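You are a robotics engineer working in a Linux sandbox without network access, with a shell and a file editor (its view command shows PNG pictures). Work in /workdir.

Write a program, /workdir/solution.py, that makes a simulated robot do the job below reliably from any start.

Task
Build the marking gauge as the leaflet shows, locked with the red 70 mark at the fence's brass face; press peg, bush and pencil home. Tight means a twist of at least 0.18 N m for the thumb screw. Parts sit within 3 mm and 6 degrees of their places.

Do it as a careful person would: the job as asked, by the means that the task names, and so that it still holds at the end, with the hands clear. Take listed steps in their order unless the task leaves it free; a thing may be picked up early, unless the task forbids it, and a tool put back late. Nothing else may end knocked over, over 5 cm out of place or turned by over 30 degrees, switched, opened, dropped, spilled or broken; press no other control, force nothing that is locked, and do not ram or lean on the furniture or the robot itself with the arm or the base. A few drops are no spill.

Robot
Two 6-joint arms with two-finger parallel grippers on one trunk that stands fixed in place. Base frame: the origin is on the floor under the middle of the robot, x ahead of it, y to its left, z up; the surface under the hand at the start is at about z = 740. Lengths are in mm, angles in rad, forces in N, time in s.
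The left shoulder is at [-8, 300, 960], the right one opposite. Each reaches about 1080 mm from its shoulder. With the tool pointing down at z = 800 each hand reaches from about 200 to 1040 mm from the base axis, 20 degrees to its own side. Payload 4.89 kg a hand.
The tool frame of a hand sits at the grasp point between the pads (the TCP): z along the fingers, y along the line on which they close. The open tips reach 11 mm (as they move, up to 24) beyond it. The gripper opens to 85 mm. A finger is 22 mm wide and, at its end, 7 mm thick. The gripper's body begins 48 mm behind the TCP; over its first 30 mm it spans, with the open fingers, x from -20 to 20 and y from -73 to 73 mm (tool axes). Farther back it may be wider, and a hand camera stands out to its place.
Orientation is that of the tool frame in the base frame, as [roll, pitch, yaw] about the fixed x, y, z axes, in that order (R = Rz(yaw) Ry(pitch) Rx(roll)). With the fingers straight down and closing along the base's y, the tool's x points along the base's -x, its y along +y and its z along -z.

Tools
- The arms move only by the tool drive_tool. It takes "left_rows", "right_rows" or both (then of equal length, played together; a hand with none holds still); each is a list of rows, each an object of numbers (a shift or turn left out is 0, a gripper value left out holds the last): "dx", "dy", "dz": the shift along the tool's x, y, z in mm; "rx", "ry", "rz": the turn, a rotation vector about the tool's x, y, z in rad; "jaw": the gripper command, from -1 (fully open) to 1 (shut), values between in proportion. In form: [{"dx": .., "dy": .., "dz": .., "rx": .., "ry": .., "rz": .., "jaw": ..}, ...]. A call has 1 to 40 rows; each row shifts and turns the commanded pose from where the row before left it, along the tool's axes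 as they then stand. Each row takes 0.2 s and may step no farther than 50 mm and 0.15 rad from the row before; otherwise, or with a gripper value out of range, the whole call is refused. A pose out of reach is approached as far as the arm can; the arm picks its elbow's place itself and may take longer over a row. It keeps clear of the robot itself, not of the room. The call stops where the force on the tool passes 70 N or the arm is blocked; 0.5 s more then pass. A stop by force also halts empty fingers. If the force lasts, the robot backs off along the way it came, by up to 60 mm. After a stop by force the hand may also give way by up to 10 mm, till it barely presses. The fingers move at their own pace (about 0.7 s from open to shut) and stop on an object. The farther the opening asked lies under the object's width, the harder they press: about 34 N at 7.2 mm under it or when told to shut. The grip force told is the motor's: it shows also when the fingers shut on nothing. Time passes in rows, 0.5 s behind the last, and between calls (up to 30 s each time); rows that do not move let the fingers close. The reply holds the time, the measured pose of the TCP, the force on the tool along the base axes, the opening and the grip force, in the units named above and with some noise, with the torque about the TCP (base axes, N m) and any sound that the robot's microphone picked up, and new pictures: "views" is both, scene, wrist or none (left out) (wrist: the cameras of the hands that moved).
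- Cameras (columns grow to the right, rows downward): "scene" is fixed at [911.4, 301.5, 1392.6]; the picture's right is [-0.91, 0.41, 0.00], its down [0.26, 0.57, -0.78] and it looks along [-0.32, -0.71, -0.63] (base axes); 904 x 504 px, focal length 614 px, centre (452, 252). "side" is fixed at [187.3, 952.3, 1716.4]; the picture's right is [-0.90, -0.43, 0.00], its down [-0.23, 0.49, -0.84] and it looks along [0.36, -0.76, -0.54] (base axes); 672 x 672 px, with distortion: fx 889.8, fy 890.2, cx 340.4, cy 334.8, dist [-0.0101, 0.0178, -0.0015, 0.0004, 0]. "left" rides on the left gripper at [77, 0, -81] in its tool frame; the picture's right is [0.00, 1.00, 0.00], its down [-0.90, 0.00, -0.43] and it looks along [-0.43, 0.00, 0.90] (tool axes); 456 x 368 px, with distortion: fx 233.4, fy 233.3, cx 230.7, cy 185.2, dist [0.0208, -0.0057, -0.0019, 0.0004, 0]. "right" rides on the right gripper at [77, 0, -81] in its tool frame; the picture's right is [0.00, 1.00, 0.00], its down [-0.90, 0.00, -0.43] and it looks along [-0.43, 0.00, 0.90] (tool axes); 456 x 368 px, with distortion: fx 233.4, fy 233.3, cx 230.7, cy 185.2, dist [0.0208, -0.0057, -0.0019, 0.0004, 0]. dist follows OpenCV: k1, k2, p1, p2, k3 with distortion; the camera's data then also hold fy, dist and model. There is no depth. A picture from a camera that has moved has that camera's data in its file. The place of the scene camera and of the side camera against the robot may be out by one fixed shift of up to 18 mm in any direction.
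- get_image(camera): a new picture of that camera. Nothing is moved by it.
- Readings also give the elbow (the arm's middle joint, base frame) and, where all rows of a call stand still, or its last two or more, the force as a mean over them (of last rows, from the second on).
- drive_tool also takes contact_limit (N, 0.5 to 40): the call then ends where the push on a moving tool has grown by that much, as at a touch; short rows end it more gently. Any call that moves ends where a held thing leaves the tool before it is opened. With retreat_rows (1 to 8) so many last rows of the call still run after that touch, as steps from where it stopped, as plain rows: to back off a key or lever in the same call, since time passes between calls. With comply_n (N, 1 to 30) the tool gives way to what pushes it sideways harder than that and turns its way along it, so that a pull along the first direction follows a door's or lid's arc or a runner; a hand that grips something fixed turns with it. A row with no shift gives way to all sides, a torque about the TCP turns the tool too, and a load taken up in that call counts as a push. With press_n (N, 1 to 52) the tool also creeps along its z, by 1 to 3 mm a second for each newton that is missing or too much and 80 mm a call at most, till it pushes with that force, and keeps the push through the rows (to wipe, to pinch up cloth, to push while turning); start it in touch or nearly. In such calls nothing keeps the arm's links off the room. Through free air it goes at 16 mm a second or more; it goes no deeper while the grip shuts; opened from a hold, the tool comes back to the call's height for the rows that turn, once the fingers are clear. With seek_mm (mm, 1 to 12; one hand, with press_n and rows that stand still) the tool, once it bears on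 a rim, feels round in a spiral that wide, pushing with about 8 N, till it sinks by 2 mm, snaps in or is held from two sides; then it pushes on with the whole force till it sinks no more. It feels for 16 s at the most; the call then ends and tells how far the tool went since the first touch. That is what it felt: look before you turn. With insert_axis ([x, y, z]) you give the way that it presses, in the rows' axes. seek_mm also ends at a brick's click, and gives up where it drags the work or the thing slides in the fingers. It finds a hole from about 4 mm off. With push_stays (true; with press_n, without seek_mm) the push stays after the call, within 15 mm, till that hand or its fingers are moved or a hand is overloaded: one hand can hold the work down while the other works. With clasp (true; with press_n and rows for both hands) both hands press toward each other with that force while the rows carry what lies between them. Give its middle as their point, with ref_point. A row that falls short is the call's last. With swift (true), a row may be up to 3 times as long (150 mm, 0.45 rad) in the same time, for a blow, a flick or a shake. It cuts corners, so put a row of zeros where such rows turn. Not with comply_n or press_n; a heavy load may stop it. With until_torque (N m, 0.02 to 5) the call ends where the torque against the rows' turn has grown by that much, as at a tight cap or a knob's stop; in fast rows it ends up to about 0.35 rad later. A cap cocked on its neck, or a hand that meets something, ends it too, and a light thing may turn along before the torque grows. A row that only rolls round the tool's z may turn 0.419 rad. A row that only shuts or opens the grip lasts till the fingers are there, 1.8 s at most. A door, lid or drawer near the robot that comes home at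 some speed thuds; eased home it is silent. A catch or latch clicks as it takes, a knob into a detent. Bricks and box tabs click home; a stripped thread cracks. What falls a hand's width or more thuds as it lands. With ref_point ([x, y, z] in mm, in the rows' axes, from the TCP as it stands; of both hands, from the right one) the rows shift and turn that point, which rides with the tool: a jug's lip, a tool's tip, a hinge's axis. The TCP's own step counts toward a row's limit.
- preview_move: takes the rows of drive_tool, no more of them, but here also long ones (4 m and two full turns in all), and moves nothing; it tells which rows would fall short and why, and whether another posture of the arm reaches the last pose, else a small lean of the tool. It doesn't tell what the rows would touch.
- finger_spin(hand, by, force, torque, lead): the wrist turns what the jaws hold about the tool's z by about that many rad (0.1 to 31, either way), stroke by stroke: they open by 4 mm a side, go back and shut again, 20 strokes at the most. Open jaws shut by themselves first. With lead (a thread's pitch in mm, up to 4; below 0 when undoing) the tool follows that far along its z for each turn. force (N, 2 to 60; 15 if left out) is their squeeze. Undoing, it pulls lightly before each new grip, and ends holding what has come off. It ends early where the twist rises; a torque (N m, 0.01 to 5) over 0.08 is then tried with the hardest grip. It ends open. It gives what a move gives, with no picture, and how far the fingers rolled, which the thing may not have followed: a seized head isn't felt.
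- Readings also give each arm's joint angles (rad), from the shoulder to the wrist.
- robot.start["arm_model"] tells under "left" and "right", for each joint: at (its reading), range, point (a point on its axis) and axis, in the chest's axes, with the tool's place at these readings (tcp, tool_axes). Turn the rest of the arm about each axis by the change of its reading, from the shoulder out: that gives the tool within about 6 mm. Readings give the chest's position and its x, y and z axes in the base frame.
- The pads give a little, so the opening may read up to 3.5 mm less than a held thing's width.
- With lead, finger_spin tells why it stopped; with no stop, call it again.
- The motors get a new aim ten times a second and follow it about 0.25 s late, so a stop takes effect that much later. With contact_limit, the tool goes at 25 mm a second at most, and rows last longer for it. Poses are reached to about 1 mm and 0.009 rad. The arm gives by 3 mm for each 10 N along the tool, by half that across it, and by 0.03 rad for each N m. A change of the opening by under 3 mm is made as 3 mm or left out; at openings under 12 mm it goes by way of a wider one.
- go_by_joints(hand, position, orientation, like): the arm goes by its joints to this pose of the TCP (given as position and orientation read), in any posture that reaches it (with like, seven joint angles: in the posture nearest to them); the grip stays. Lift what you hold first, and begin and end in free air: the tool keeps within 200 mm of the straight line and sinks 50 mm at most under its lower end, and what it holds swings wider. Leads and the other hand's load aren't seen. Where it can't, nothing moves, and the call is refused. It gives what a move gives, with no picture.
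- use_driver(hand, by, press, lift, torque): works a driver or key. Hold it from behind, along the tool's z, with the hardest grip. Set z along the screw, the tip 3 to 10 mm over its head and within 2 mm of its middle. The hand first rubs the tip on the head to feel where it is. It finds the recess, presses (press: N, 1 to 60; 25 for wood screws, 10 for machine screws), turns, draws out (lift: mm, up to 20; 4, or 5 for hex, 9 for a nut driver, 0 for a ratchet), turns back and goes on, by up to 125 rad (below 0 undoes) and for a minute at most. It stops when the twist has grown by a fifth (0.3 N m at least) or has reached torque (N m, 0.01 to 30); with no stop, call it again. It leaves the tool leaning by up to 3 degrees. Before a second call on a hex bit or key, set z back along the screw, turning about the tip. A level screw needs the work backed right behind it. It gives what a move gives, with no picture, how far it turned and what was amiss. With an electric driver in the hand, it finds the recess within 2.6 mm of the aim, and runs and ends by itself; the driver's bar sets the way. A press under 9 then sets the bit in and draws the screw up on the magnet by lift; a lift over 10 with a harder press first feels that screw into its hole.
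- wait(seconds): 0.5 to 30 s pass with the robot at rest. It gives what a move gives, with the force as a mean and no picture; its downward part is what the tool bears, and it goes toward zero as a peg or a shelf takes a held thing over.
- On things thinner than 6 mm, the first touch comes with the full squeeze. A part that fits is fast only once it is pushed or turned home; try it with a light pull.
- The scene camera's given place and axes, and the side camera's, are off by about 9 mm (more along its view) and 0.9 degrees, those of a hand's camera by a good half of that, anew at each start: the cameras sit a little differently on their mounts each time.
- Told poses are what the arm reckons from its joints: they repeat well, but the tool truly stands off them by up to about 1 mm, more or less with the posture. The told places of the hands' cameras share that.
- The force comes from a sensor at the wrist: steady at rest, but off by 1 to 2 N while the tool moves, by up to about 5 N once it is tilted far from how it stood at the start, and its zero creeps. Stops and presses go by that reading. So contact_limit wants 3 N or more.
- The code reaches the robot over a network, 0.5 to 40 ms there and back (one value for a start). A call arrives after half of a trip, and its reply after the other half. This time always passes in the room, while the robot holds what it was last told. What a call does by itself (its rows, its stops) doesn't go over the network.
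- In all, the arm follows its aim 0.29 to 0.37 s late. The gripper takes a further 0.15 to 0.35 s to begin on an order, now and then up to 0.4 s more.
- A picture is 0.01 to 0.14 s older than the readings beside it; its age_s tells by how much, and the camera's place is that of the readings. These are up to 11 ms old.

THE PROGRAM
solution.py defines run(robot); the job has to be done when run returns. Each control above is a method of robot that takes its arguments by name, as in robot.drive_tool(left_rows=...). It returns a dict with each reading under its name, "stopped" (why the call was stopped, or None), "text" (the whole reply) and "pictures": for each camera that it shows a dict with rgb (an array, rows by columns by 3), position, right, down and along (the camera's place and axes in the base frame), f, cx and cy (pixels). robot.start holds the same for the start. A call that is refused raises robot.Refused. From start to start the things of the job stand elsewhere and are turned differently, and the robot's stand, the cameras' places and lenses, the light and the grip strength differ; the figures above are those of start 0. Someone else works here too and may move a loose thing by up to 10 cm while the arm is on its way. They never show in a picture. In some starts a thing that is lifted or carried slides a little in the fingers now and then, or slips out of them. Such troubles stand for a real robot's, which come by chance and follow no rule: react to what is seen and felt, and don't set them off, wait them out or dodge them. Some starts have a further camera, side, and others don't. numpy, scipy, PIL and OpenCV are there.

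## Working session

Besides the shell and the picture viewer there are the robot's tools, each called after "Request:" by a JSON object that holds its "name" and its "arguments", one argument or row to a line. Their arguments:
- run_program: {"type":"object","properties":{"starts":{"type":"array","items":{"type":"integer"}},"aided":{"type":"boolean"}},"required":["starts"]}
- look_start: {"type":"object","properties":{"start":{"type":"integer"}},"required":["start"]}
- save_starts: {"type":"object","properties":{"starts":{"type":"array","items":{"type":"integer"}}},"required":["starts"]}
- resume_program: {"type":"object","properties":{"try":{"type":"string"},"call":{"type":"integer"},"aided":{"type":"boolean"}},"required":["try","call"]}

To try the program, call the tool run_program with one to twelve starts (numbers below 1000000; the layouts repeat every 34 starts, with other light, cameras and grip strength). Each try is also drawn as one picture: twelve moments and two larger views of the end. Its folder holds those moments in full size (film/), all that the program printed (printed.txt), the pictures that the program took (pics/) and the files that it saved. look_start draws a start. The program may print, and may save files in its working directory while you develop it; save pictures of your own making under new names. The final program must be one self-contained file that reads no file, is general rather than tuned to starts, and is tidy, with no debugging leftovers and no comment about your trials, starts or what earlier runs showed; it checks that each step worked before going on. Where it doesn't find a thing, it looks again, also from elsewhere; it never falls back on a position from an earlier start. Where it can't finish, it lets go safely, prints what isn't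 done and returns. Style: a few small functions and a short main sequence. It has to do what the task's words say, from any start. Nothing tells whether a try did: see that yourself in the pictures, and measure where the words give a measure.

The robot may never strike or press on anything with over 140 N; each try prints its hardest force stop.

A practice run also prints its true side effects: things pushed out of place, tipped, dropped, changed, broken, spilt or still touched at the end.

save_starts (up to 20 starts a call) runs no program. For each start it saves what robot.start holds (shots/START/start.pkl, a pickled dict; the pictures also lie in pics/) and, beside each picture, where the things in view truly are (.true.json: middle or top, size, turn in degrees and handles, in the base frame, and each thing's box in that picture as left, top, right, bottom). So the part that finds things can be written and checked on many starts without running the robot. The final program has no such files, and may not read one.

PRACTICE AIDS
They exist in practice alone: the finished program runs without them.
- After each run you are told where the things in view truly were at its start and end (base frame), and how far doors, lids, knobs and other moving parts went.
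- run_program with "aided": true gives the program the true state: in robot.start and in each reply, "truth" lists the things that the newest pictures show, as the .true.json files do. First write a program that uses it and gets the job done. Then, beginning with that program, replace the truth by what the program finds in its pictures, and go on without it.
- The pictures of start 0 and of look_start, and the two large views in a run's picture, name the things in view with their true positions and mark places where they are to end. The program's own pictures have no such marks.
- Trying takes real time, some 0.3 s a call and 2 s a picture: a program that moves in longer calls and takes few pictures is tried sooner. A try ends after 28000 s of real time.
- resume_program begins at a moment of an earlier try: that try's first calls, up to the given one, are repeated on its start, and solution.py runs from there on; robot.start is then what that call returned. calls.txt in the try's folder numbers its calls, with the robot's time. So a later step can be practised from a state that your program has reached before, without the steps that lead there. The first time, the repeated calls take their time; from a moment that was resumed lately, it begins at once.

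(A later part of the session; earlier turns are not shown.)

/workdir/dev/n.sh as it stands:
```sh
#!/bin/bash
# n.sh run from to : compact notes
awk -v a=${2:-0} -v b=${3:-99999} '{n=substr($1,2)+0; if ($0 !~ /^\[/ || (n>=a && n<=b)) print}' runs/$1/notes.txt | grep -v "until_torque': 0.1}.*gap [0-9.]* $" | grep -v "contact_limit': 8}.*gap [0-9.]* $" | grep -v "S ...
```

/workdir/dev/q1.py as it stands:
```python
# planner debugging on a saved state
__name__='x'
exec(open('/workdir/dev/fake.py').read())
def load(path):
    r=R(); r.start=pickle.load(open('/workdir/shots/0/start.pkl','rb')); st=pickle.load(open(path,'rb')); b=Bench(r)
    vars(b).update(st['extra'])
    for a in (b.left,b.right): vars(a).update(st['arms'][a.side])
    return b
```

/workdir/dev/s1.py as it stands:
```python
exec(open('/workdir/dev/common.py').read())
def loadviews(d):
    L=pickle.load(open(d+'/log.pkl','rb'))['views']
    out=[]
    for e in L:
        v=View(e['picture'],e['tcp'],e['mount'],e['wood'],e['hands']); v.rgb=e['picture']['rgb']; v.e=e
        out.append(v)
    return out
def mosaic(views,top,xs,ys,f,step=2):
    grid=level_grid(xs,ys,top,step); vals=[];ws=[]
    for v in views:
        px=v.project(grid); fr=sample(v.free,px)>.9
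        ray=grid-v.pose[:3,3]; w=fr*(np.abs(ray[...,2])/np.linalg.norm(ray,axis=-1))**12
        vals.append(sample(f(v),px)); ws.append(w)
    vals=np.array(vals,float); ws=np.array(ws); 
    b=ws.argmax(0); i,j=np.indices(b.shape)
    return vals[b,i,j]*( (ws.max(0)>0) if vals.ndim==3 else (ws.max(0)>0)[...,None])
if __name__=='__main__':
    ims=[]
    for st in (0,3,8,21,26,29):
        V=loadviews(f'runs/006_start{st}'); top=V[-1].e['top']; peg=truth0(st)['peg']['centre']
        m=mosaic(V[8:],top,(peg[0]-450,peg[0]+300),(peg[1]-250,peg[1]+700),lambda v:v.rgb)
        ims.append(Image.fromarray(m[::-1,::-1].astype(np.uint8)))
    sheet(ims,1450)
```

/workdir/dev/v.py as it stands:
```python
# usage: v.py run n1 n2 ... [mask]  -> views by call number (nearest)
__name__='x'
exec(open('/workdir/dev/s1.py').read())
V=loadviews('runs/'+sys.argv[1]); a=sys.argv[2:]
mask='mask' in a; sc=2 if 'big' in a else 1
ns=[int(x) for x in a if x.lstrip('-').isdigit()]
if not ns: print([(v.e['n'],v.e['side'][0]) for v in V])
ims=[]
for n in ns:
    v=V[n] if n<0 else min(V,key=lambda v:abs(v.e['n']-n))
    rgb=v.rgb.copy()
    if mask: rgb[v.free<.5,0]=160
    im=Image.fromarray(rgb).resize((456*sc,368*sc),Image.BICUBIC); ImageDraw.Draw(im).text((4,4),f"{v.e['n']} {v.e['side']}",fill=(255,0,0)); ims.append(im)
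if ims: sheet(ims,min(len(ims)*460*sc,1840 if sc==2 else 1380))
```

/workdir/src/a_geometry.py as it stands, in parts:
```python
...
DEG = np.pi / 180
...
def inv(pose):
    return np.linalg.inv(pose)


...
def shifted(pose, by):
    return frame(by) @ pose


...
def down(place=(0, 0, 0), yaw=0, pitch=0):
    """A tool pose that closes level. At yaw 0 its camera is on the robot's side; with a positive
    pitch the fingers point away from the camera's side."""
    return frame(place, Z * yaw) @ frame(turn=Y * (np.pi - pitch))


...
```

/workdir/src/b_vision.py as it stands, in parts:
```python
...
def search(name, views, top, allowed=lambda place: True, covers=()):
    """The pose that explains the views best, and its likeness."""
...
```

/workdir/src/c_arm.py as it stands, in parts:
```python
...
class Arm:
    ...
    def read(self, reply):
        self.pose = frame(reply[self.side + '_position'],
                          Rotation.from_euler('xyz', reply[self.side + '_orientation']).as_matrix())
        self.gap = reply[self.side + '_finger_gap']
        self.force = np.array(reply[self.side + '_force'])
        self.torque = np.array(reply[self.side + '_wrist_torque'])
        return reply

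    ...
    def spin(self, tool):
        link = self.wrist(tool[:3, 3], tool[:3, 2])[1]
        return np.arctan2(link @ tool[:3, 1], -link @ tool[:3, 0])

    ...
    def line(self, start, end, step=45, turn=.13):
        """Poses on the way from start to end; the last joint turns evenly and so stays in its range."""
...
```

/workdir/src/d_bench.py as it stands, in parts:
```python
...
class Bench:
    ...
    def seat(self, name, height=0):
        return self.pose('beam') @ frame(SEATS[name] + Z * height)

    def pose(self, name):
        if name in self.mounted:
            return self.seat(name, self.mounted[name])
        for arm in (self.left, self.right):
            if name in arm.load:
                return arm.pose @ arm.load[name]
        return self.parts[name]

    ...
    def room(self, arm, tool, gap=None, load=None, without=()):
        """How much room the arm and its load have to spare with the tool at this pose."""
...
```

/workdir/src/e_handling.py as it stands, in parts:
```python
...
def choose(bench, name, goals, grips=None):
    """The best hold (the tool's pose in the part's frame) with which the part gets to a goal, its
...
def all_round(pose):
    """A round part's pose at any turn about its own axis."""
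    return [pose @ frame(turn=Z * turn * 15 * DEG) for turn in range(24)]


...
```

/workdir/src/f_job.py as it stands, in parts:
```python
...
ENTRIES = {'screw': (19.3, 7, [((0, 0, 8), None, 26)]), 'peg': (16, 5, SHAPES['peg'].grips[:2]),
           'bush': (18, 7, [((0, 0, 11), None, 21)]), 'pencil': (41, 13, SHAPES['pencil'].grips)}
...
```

```bash
cd /workdir && ls runs | tail -7 && W=150 dev/n.sh 031_start20 280 600 | grep -v "TRUE fence\|cl: 9\|TRUE beam" | head -70
```

```text
030_start8
031_start0
031_start20
031_start26
031_start3
031_start33
031_start8
[282] gripped left 21.8 of 22 [ 0.3 -0.8 -0.7]
[284] STEP bush
[286] spot right beam [ 403.5 -233.4 768.1] yaw -89.8 tilt 0 0.8 moved [ 0.6 0. -0. ]
[286] take bush hold [-12.3 -0. 24. ] width 21 along [-6.1 0.5 -7.9]
[289] spot right bush [ 680.3 -190.8 750.6] yaw 176.9 tilt 81 0.73 moved [-0.4 0.4 -0. ]
[289] TRUE bush [680, -191, 750] 178 80
[294] gripped right 20.7 of 21 [-1.3 -3.1 0.9]
[299] over hole [ 404.1 -319.4 800.4] yaw 154.7 tilt 0.1 beam [ 403.5 -233.4 768.1] yaw -89.8 tilt 0
[299] TRUE bush [404, -320, 800] 121 1
[302] peck failed (0, 0) 3.98
[302] TRUE bush [404, -319, 788] 121 1
[310] peck failed (1.9, 0) 1.18
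[310] TRUE bush [403, -316, 791] 121 1
[317] peck failed (-1.9, 0) 2.38
[317] TRUE bush [405, -321, 789] 121 2
[321] peck failed (0, 2) 3.08
[321] TRUE bush [405, -318, 789] 121 1
[324] peck failed (0, -2) 2.18
[324] TRUE bush [402, -320, 790] 121 2
[332] peck failed (1.9, 2) 1.58
[332] TRUE bush [405, -316, 791] 121 1
[336] peck failed (1.9, -2) 1.98
[336] TRUE bush [401, -318, 790] 121 1
[344] peck failed (-1.9, 2) 1.88
[344] TRUE bush [406, -319, 790] 121 1
[351] peck failed (-1.9, -2) 2.58
[351] TRUE bush [403, -322, 789] 121 1
[359] peck failed (3.8, 0) 1.28
[359] TRUE bush [402, -316, 791] 121 1
[366] peck failed (-3.8, 0) 2.88
[366] TRUE bush [406, -322, 789] 121 2
[371] peck failed (3.8, 2) 1.28
[371] TRUE bush [403, -315, 791] 121 2
[375] peck failed (3.8, -2) 1.58
[375] TRUE bush [400, -316, 790] 121 1
[378] peck failed (-3.8, 2) 1.88
[378] TRUE bush [408, -321, 790] 121 1
[386] peck failed (-3.8, -2) 2.28
[386] TRUE bush [404, -323, 790] 121 2
[389] TROUBLE the bush does not go into its hole
[392] right {cl: 4} [583.2, -313.1, 776.7] F [-0.6, -1.2, 1.9] gap 20.7 stopped in row 12 (right hand): TOUCH
[398] found bush [ 576.6 -298.4 750.6] yaw 139.8 tilt 81 [0.86, 0, 0, 0]
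[398] TRUE bush [576, -299, 750] 154 80
[400] spot right beam [ 403.7 -233.3 768.1] yaw -89.9 tilt 0 0.88 moved [ 0.2 0.1 -0. ]
[400] take bush hold [-12.3 -0. 24. ] width 21 along [-4.6 3.9 -7.9]
[403] spot right bush [ 576.3 -298.4 750.6] yaw 138.8 tilt 81 0.58 moved [-0.4 -0. -0. ]
[403] TRUE bush [576, -299, 750] 154 80
[411] gripped right 20.7 of 21 [-1.9 -2.6 2.3]
[416] over hole [ 404.5 -319. 800.7] yaw 106.1 tilt 0.1 beam [ 403.7 -233.3 768.1] yaw -89.9 tilt 0
[416] TRUE bush [404, -320, 801] 124 1
[422] peck failed (0, 0) 4.48
[422] TRUE bush [404, -319, 788] 125 1
[427] peck failed (1.9, 0) 4.08
[427] TRUE bush [404, -318, 788] 125 1
[435] peck failed (-1.9, 0) 2.98
[435] TRUE bush [405, -321, 789] 125 2
[439] peck failed (0, 2) 4.28
[439] TRUE bush [405, -318, 788] 125 1
[446] peck failed (0, -2) 2.98
[446] TRUE bush [402, -321, 789] 125 1
[450] peck failed (1.9, 2) 2.28
[450] TRUE bush [405, -316, 790] 125 1
[457] peck failed (1.9, -2) 3.18
[457] TRUE bush [401, -318, 789] 126 2
[465] peck failed (-1.9, 2) 4.48
[465] TRUE bush [406, -319, 788] 126 2
[473] peck failed (-1.9, -2) 3.18
[473] TRUE bush [403, -322, 789] 126 2
[477] peck failed (3.8, 0) 2.38
[477] TRUE bush [401, -316, 790] 126 2
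```

```bash
cd /workdir && W=170 dev/n.sh 031_start0 90 190 | grep -v "cl: 9" | head -60; echo ......; W=170 dev/n.sh 031_start0 430 610 | grep -v "TRUE fence\|cl: 9" | head -70
```

```text
[90] spot right beam [ 489.9 -124.2 749.4] yaw 57.4 tilt 0 0.93 moved [ 0.4 0.5 -0. ]
[90] TRUE beam [489, -124, 749] 57 0
[97] gripped right 22.1 of 22 [-0.6 0.4 0.1]
[100] right {cl: 4} [455.3, -89.4, 767.2] F [-0.1, 0.6, 0.3] gap 22.1 stopped in row 11 (right hand): TOUCH
[102] take fence hold [ 0. -4. 28.6] width 30 along [-0.4 -3.8 -9.2]
[105] spot right fence [ 850. -492. 767.9] yaw 176.2 tilt 0 0.89 moved [-0.1 0.1 -0. ]
[105] TRUE fence [850, -492, 768] 175 0
[116] gripped right 30 of 30 [ 0.2 -0.2 0.9]
[119] right {cl: 4} [457.9, -231.5, 801] F [-1.1, 0, 1.5] gap 30 stopped in row 9 (right hand): TOUCH
[121] take fence hold [0. 0. 9.5] width 65 along [ 0. 0. -10.]
[124] spot right fence [ 454.3 -231.8 767.9] yaw 91.1 tilt 0 0.83 moved [-0.8 -1.8 -0. ]
[124] TRUE fence [454, -231, 768] 90 0
[128] gripped right 66.4 of 65 [-0.6 0.1 0.3]
[128] take beam hold [94.5 0. 14.5] width 22 along [-0. -7.9 -6.1]
[131] spot left beam [454.7 -90.2 749.4] yaw 89.5 tilt 0 0.95 moved [-0.3 -0.2 0. ]
[131] TRUE beam [455, -90, 749] 90 0
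[142] gripped left 22.1 of 22 [ 2.7 1. -0.1]
[144] slot [ 454.5 -231.8 769.6] seen [ 454.1 -229.3 769.6] end [ 454.9 -208.7 770. ] seen [ 454.7 -209. 770. ]
[144] TRUE fence [454, -231, 768] 90 0
[144] TRUE beam [453, -108, 770] 91 0
[147] peck failed (0, 0) 4.42
[147] TRUE beam [453, -118, 770] 91 0
[147] TRUE fence [454, -233, 768] 90 0
[147] TRUE beam [453, -118, 770] 91 0
[154] peck failed (1.6, 0) 3.71
[154] TRUE beam [452, -118, 770] 91 0
[154] TRUE fence [454, -233, 768] 90 0
[154] TRUE beam [452, -118, 770] 91 0
[163] left {cl: 20} [452.1, -132.4, 783.1] F [4.1, 1.8, -1.1] gap 22.1 
[165] inserted [ 2.9 1.6 -1.2] [-0.9 -0.1 -0.3]
[165] TRUE fence [454, -231, 768] 90 0
[165] TRUE beam [454, -230, 768] 91 0
[167] STEP thumb screw tight at the mark
[167] take screw hold [-13.6 0. 15.8] width 26 along [-3.8 3.3 -8.7]
[170] spot right screw [ 822.7 -221.6 752.9] yaw 139.7 tilt 90 0.9 moved [ 0.2 0.3 -0. ]
[170] TRUE screw [823, -221, 753] 140 90
[179] gripped right 26 of 26 [-1.1 0.8 1.1]
[180] TROUBLE no free way for the right arm
[183] right {cl: 4} [628.3, -308.2, 776.8] F [-0.1, 0.6, -0.1] gap 26 stopped in row 11 (right hand): TOUCH
[189] found screw [ 619.6 -302.3 752.9] yaw 133.9 tilt 90 [0.95, 0, 0, 0]
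[189] TRUE screw [619, -301, 753] -136 90
[189] take screw hold [-13.7 -0. 6. ] width 26 along [ 0. -0. -10.]
......
[434] gripped right 10.1 of 10 [0.6 1.3 0.7]
[436] right {} [472.3, -321.7, 891.9] F [-0.3, 0.5, 0.5] gap 0 stopped in row 14 (right hand): the held thing left the tool
[436] TROUBLE the pencil has slipped out of the fingers
[442] found pencil [ 533. -259.2 744.9] yaw 130 tilt 90 [0.69, 0, 0, 0, -0]
[442] TRUE pencil [547, -275, 745] -140 90
[444] spot right beam [ 453.8 -232.9 767.1] yaw -89 tilt 0 0.66 moved [-0.2 -0.2 -0. ]
[444] TRUE beam [455, -232, 767] -89 0
[444] take pencil hold [-22.3 0. 45.6] width 10 along [-3.2 3.8 -8.7]
[447] spot right pencil [ 532.3 -258.9 744.9] yaw 130.1 tilt 90 0.64 moved [-0.8 0.3 0. ]
[447] TRUE pencil [547, -275, 745] -140 90
[451] gripped right 10.1 of 10 [-0.9 1. 0.8]
[456] over hole [ 454.3 -318.2 837.9] yaw -149.9 tilt 0.2 beam [ 453.8 -232.9 767.1] yaw -89 tilt 0
[456] TRUE pencil [457, -320, 860] -123 168
[456] TRUE beam [455, -232, 767] -89 0
[462] peck failed (0, 0) 23.30
[462] TRUE pencil [457, -320, 827] -123 167
[462] TRUE beam [455, -233, 767] -89 1
[466] peck failed (1.9, 0) 23.60
[466] TRUE pencil [456, -319, 827] -123 167
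[466] TRUE beam [455, -233, 767] -89 1
[474] peck failed (-1.9, 0) 23.60
[474] TRUE pencil [459, -321, 827] -123 166
[474] TRUE beam [455, -233, 767] -89 1
[482] peck failed (0, 2) 23.50
[482] TRUE pencil [459, -319, 828] -123 166
[482] TRUE beam [455, -233, 767] -89 1
[487] peck failed (0, -2) 23.10
[487] TRUE pencil [457, -322, 827] -123 166
[487] TRUE beam [455, -233, 767] -89 1
[495] peck failed (1.9, 2) 22.20
[495] TRUE pencil [458, -317, 827] -123 166
[495] TRUE beam [455, -233, 767] -89 1
[501] peck failed (1.9, -2) 22.50
[501] TRUE pencil [455, -321, 827] -123 166
[501] TRUE beam [455, -233, 767] -89 1
[511] right {cl: 4} [455.6, -317.7, 848.5] F [-0.1, 0.5, 0.2] gap 0 
[511] touch -5.68
[511] TRUE pencil [518, -302, 745] 46 90
[511] TRUE beam [455, -233, 767] -89 1
[514] TROUBLE the pencil is not in its hole
[518] found pencil [ 517.7 -302.2 744.9] yaw -43.6 tilt 90 [0.67, 0, 0, 0, -0]
[518] TRUE pencil [518, -302, 745] 46 90
[520] spot right beam [ 453.8 -233. 767.1] yaw -88.9 tilt 0 0.66 moved [-0. -0.2 -0. ]
[520] TRUE beam [455, -232, 767] -89 0
[520] take pencil hold [-21.1 0. 34. ] width 10 along [ -0. 0. -10.]
[523] spot right pencil [ 518.4 -301.9 744.9] yaw -43.6 tilt 90 0.67 moved [0.7 0.3 0. ]
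[523] TRUE pencil [518, -302, 745] 46 90
[528] gripped right 10.1 of 10 [-0.6 1. 0.8]
[531] right {cl: 4} [649.2, -274.8, 764.8] F [0.3, 0.3, 1.8] gap 10.1 stopped in row 12 (right hand): TOUCH
[533] take pencil hold [-20.6 0. 51.3] width 10 along [-5. -5. -7.1]
[536] spot right pencil [ 633.4 -291.4 744.9] yaw -135 tilt 90 0.63 moved [ 1.2 1.5 -0. ]
[536] TRUE pencil [632, -292, 745] -45 90
[539] gripped right 4.8 of 10 [-0.5 0. 2.6]
[541] TROUBLE the pencil is not in the fingers
[545] found pencil [ 616.3 -309.1 744.9] yaw 44.6 tilt 90 [0.67, 0, 0, 0, -0]
[545] TRUE pencil [632, -292, 745] -46 90
[547] spot right beam [ 453.6 -233. 767.1] yaw -88.9 tilt 0 0.65 moved [-0.2 0. -0. ]
[547] TRUE beam [454, -232, 767] -89 0
[547] take pencil hold [-21.1 0. 34. ] width 10 along [ 0. 0. -10.]
[550] spot right pencil [ 615.5 -308.9 744.9] yaw 44.3 tilt 90 0.65 moved [-0.8 0.2 -0. ]
[550] TRUE pencil [632, -292, 745] -46 90
[556] gripped right 9.5 of 10 [-0.3 0.6 0.4]
[559] right {cl: 4} [648.9, -274.5, 764.5] F [0.5, 0.6, 1.4] gap 9.5 stopped in row 12 (right hand): TOUCH
[561] take pencil hold [-22.3 0. 45.6] width 10 along [-3.5 3.5 -8.7]
[564] spot right pencil [ 630.8 -257.2 744.9] yaw 135.7 tilt 90 0.65 moved [-1.4 -0.2 0. ]
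[564] TRUE pencil [615, -241, 745] 45 90
[568] gripped right 0 of 10 [-0.7 1.3 1.3]
[570] TROUBLE the pencil is not in the fingers
[574] found pencil [ 614.8 -241.3 744.9] yaw 135.7 tilt 90 [0.67, 0, 0, 0, -0]
[574] TRUE pencil [615, -241, 745] 45 90
```

```bash
cd /workdir && cat > dev/st.py <<'EOF'
import sys,re,glob
for d in sorted(sum((glob.glob(f'runs/{a}*') for a in sys.argv[1:]),[])):
    try: L=open(d+'/notes.txt').read().split('\n')
    except Exception: continue
    out=[]
    for i,l in enumerate(L):
        if 'STEP' in l: out.append('|')
        elif '] slot' in l: out.append('beam')
        elif 'over hole' in l: out.append(L[i+1].split()[3] if 'TRUE' in L[i+1] else 'ins')
        elif 'peck failed' in l: out.append('x%.0f'%float(l.split()[-1]))
        elif "'seek_mm'" in l: out.append('seek')
        elif 'TROUBLE' in l: out.append('['+l.split('TROUBLE ')[1][:40].replace('the ','')+']')
        elif '] locked' in l: out.append('T%.0f/%.1f'%(float(l.split()[3]),float(l.split()[5])))
        elif '] touch' in l: out.append('t%.0f'%float(l.split()[-1]))
        elif "{'press_n'" in l: out.append('P'+re.search(r"press_n': (\d+)",l).group(1)+('!' if 'snap' in l else ''))
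        elif 'heard' in l: out.append('('+l.split('heard: ')[1][:12]+')')
    print(d[5:],' '.join(out))
EOF
python3 dev/st.py 031; python3 dev/v.py 031_start0 447 536 564 523 big
```

```text
031_start0 | | [beam is not in fingers] [beam has slipped out of fingers] beam x4 x4 | [no free way for right arm] screw T34/-0.9 | peg t5 P30! | | bush x2 x2 x2 x2 x2 t-1 P30! | [pencil has slipped out of finger] pencil x23 x24 x24 x24 x23 x22 x23 t-6 [pencil is not in its hole] [pencil is not in fingers] [pencil is not in fingers] pencil t0 P30!
031_start20 | | beam | screw x1 T35/0.1 | peg t5 P30! | | bush x4 x1 x2 x3 x2 x2 x2 x2 x3 x1 x3 x1 x2 x2 x2 [bush does not go into its hole] bush x4 x4 x3 x4 x3 x2 x3 x4 x3 x2 x4 x2 x3 x3 x4 [bush does not go into its hole] bush x4 x3 x4 t-1 P30! | pencil t-0 P30!
031_start26 | | beam | screw T34/-0.6 | peg t4 P30! | | bush t-1 P30! | pencil t0 P30!
031_start3 | | [beam has slipped out of fingers] beam | screw x1 T36/-0.8 | peg t5 P30! | | bush x2 t-1 P30! | pencil t0 P30!
031_start33 | | beam | screw T37/-0.0 | peg x0 t5 P30! | | bush t-0 P30! | pencil t1 P30!
031_start8 | | [fence is not where it was] beam | screw T33/-0.4 | peg t5 P30! | | bush t-0 P30! | pencil t0 P30 P36!
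```

View /tmp/a.png

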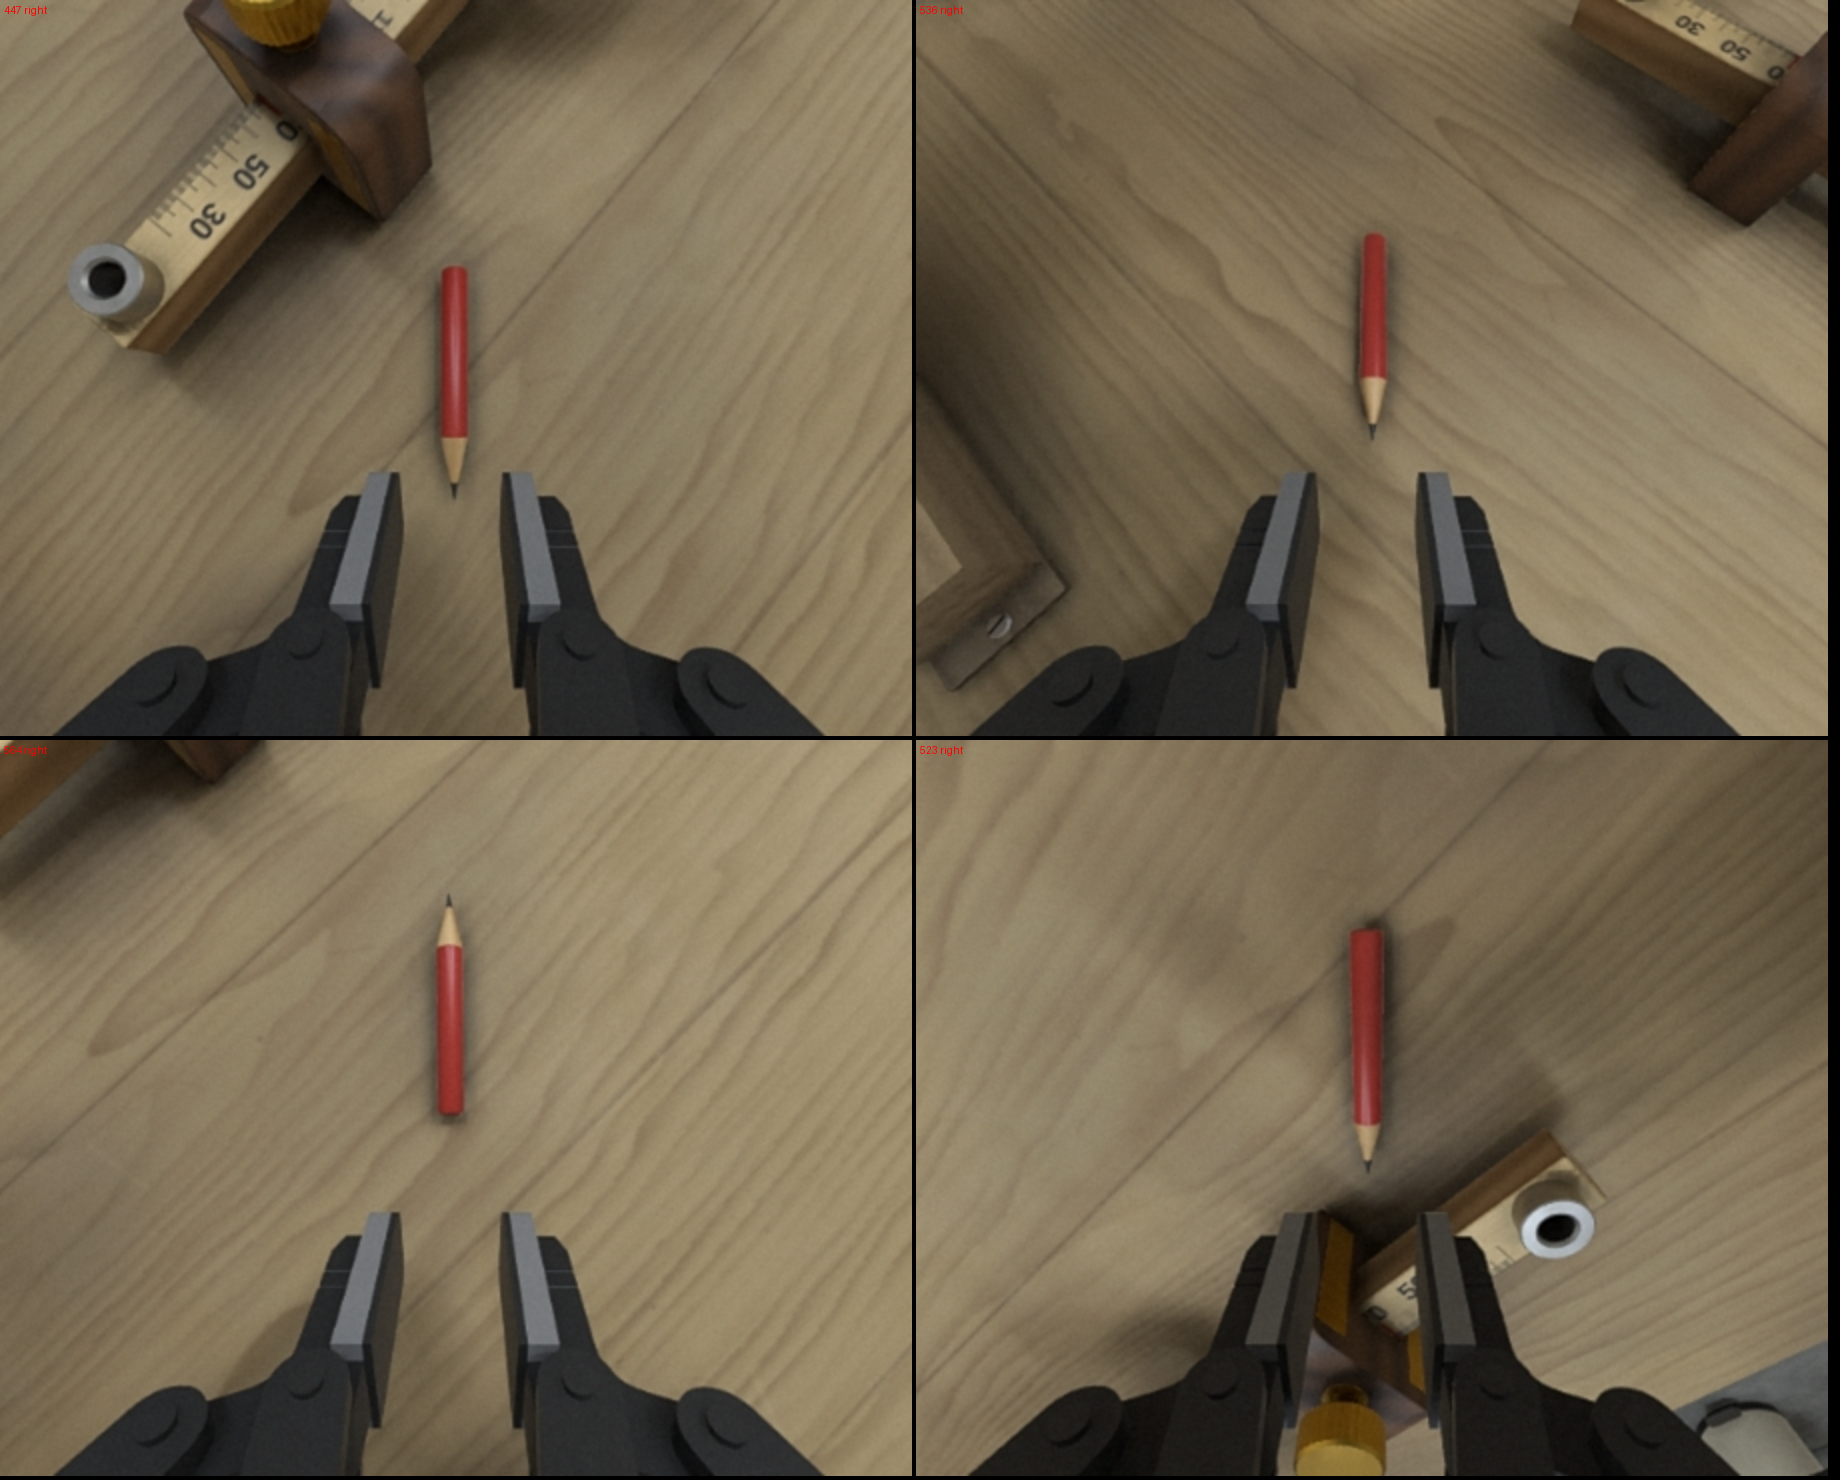

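```bash
cd /workdir && cat > dev/q3.py <<'EOF'
exec(open('/workdir/dev/q1.py').read())
b=load('runs/031_start0/step1.state'); name='screw'; arm=b.right
mouth,stop,grips=ENTRIES[name]
hold,width,goal=choose(b,name,all_round(b.seat(name,stop)),grips)
start=shifted(b.parts[name]@hold,Z*18); arm.load={name:inv(hold)}; arm.gap=26; arm.pose=arm.aim=start
target=shifted(goal,Z*(mouth+20-stop))@hold
print('spin',arm.spin(start),arm.spin(target),'room',b.room(arm,start),b.room(arm,target),start[:3,2]*10,target[:3,2]*10)
middle = down((b.parts['holder'][0, 3] - 250, -230, 0), 30 * DEG)
for by_middle, rise in itertools.product((0, 1), (0, 70)):
    level = max(start[2, 3], target[2, 3]) + rise
    st=[start]+[shifted(pose, Z * (level - pose[2, 3])) for pose in (start, *[middle] * by_middle, target)]+[target]
    print(by_middle,rise,[np.round([b.room(arm,p) for p in arm.line(x,y,15)]).astype(int).tolist() for x,y in zip(st,st[1:])])
EOF
OMP_NUM_THREADS=1 python3 dev/q3.py | cut -c1-700
```

```text
spin 0.6130504346263079 0.7810240171553791 room 16.49819245190895 10.848401674312989 [-3.8  3.3 -8.7] [ 7.6 -4.2 -5. ]
0 0 [[28, 35, 42, 49, 56, 63], [80, 82, 81, 81, 81, 83, 85, 83, 82, 80, 78, 77, 76, 67, 51, 36, 24, 16, 11, 12, 18, 19, 11, 3, 1, 5, 11], [11]]
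0 70 [[30, 37, 45, 53, 61, 69, 74, 74, 74, 74], [80, 86, 91, 94, 97, 100, 102, 104, 106, 108, 109, 111, 112, 97, 82, 67, 54, 44, 35, 30, 29, 31, 36, 38, 33, 32, 34], [26, 18, 14, 12, 11]]
1 0 [[28, 35, 42, 49, 56, 63], [76, 81, 81, 81, 81, 82, 86, 89, 89, 89, 88, 87, 86, 85, 85, 84, 78, 66, 54, 43, 33], [30, 27, 24, 22, 19, 14, 11, 8, 5, 3, 3, 3, 5, 7, 11], [11]]
1 70 [[30, 37, 45, 53, 61, 69, 74, 74, 74, 74], [77, 81, 85, 88, 91, 93, 94, 96, 97, 99, 100, 101, 102, 103, 103, 104, 104, 104, 104, 94, 85], [79, 73, 66, 60, 55, 50, 45, 41, 38, 35, 33, 32, 32, 33, 34], [26, 18, 14, 12, 11]]
```

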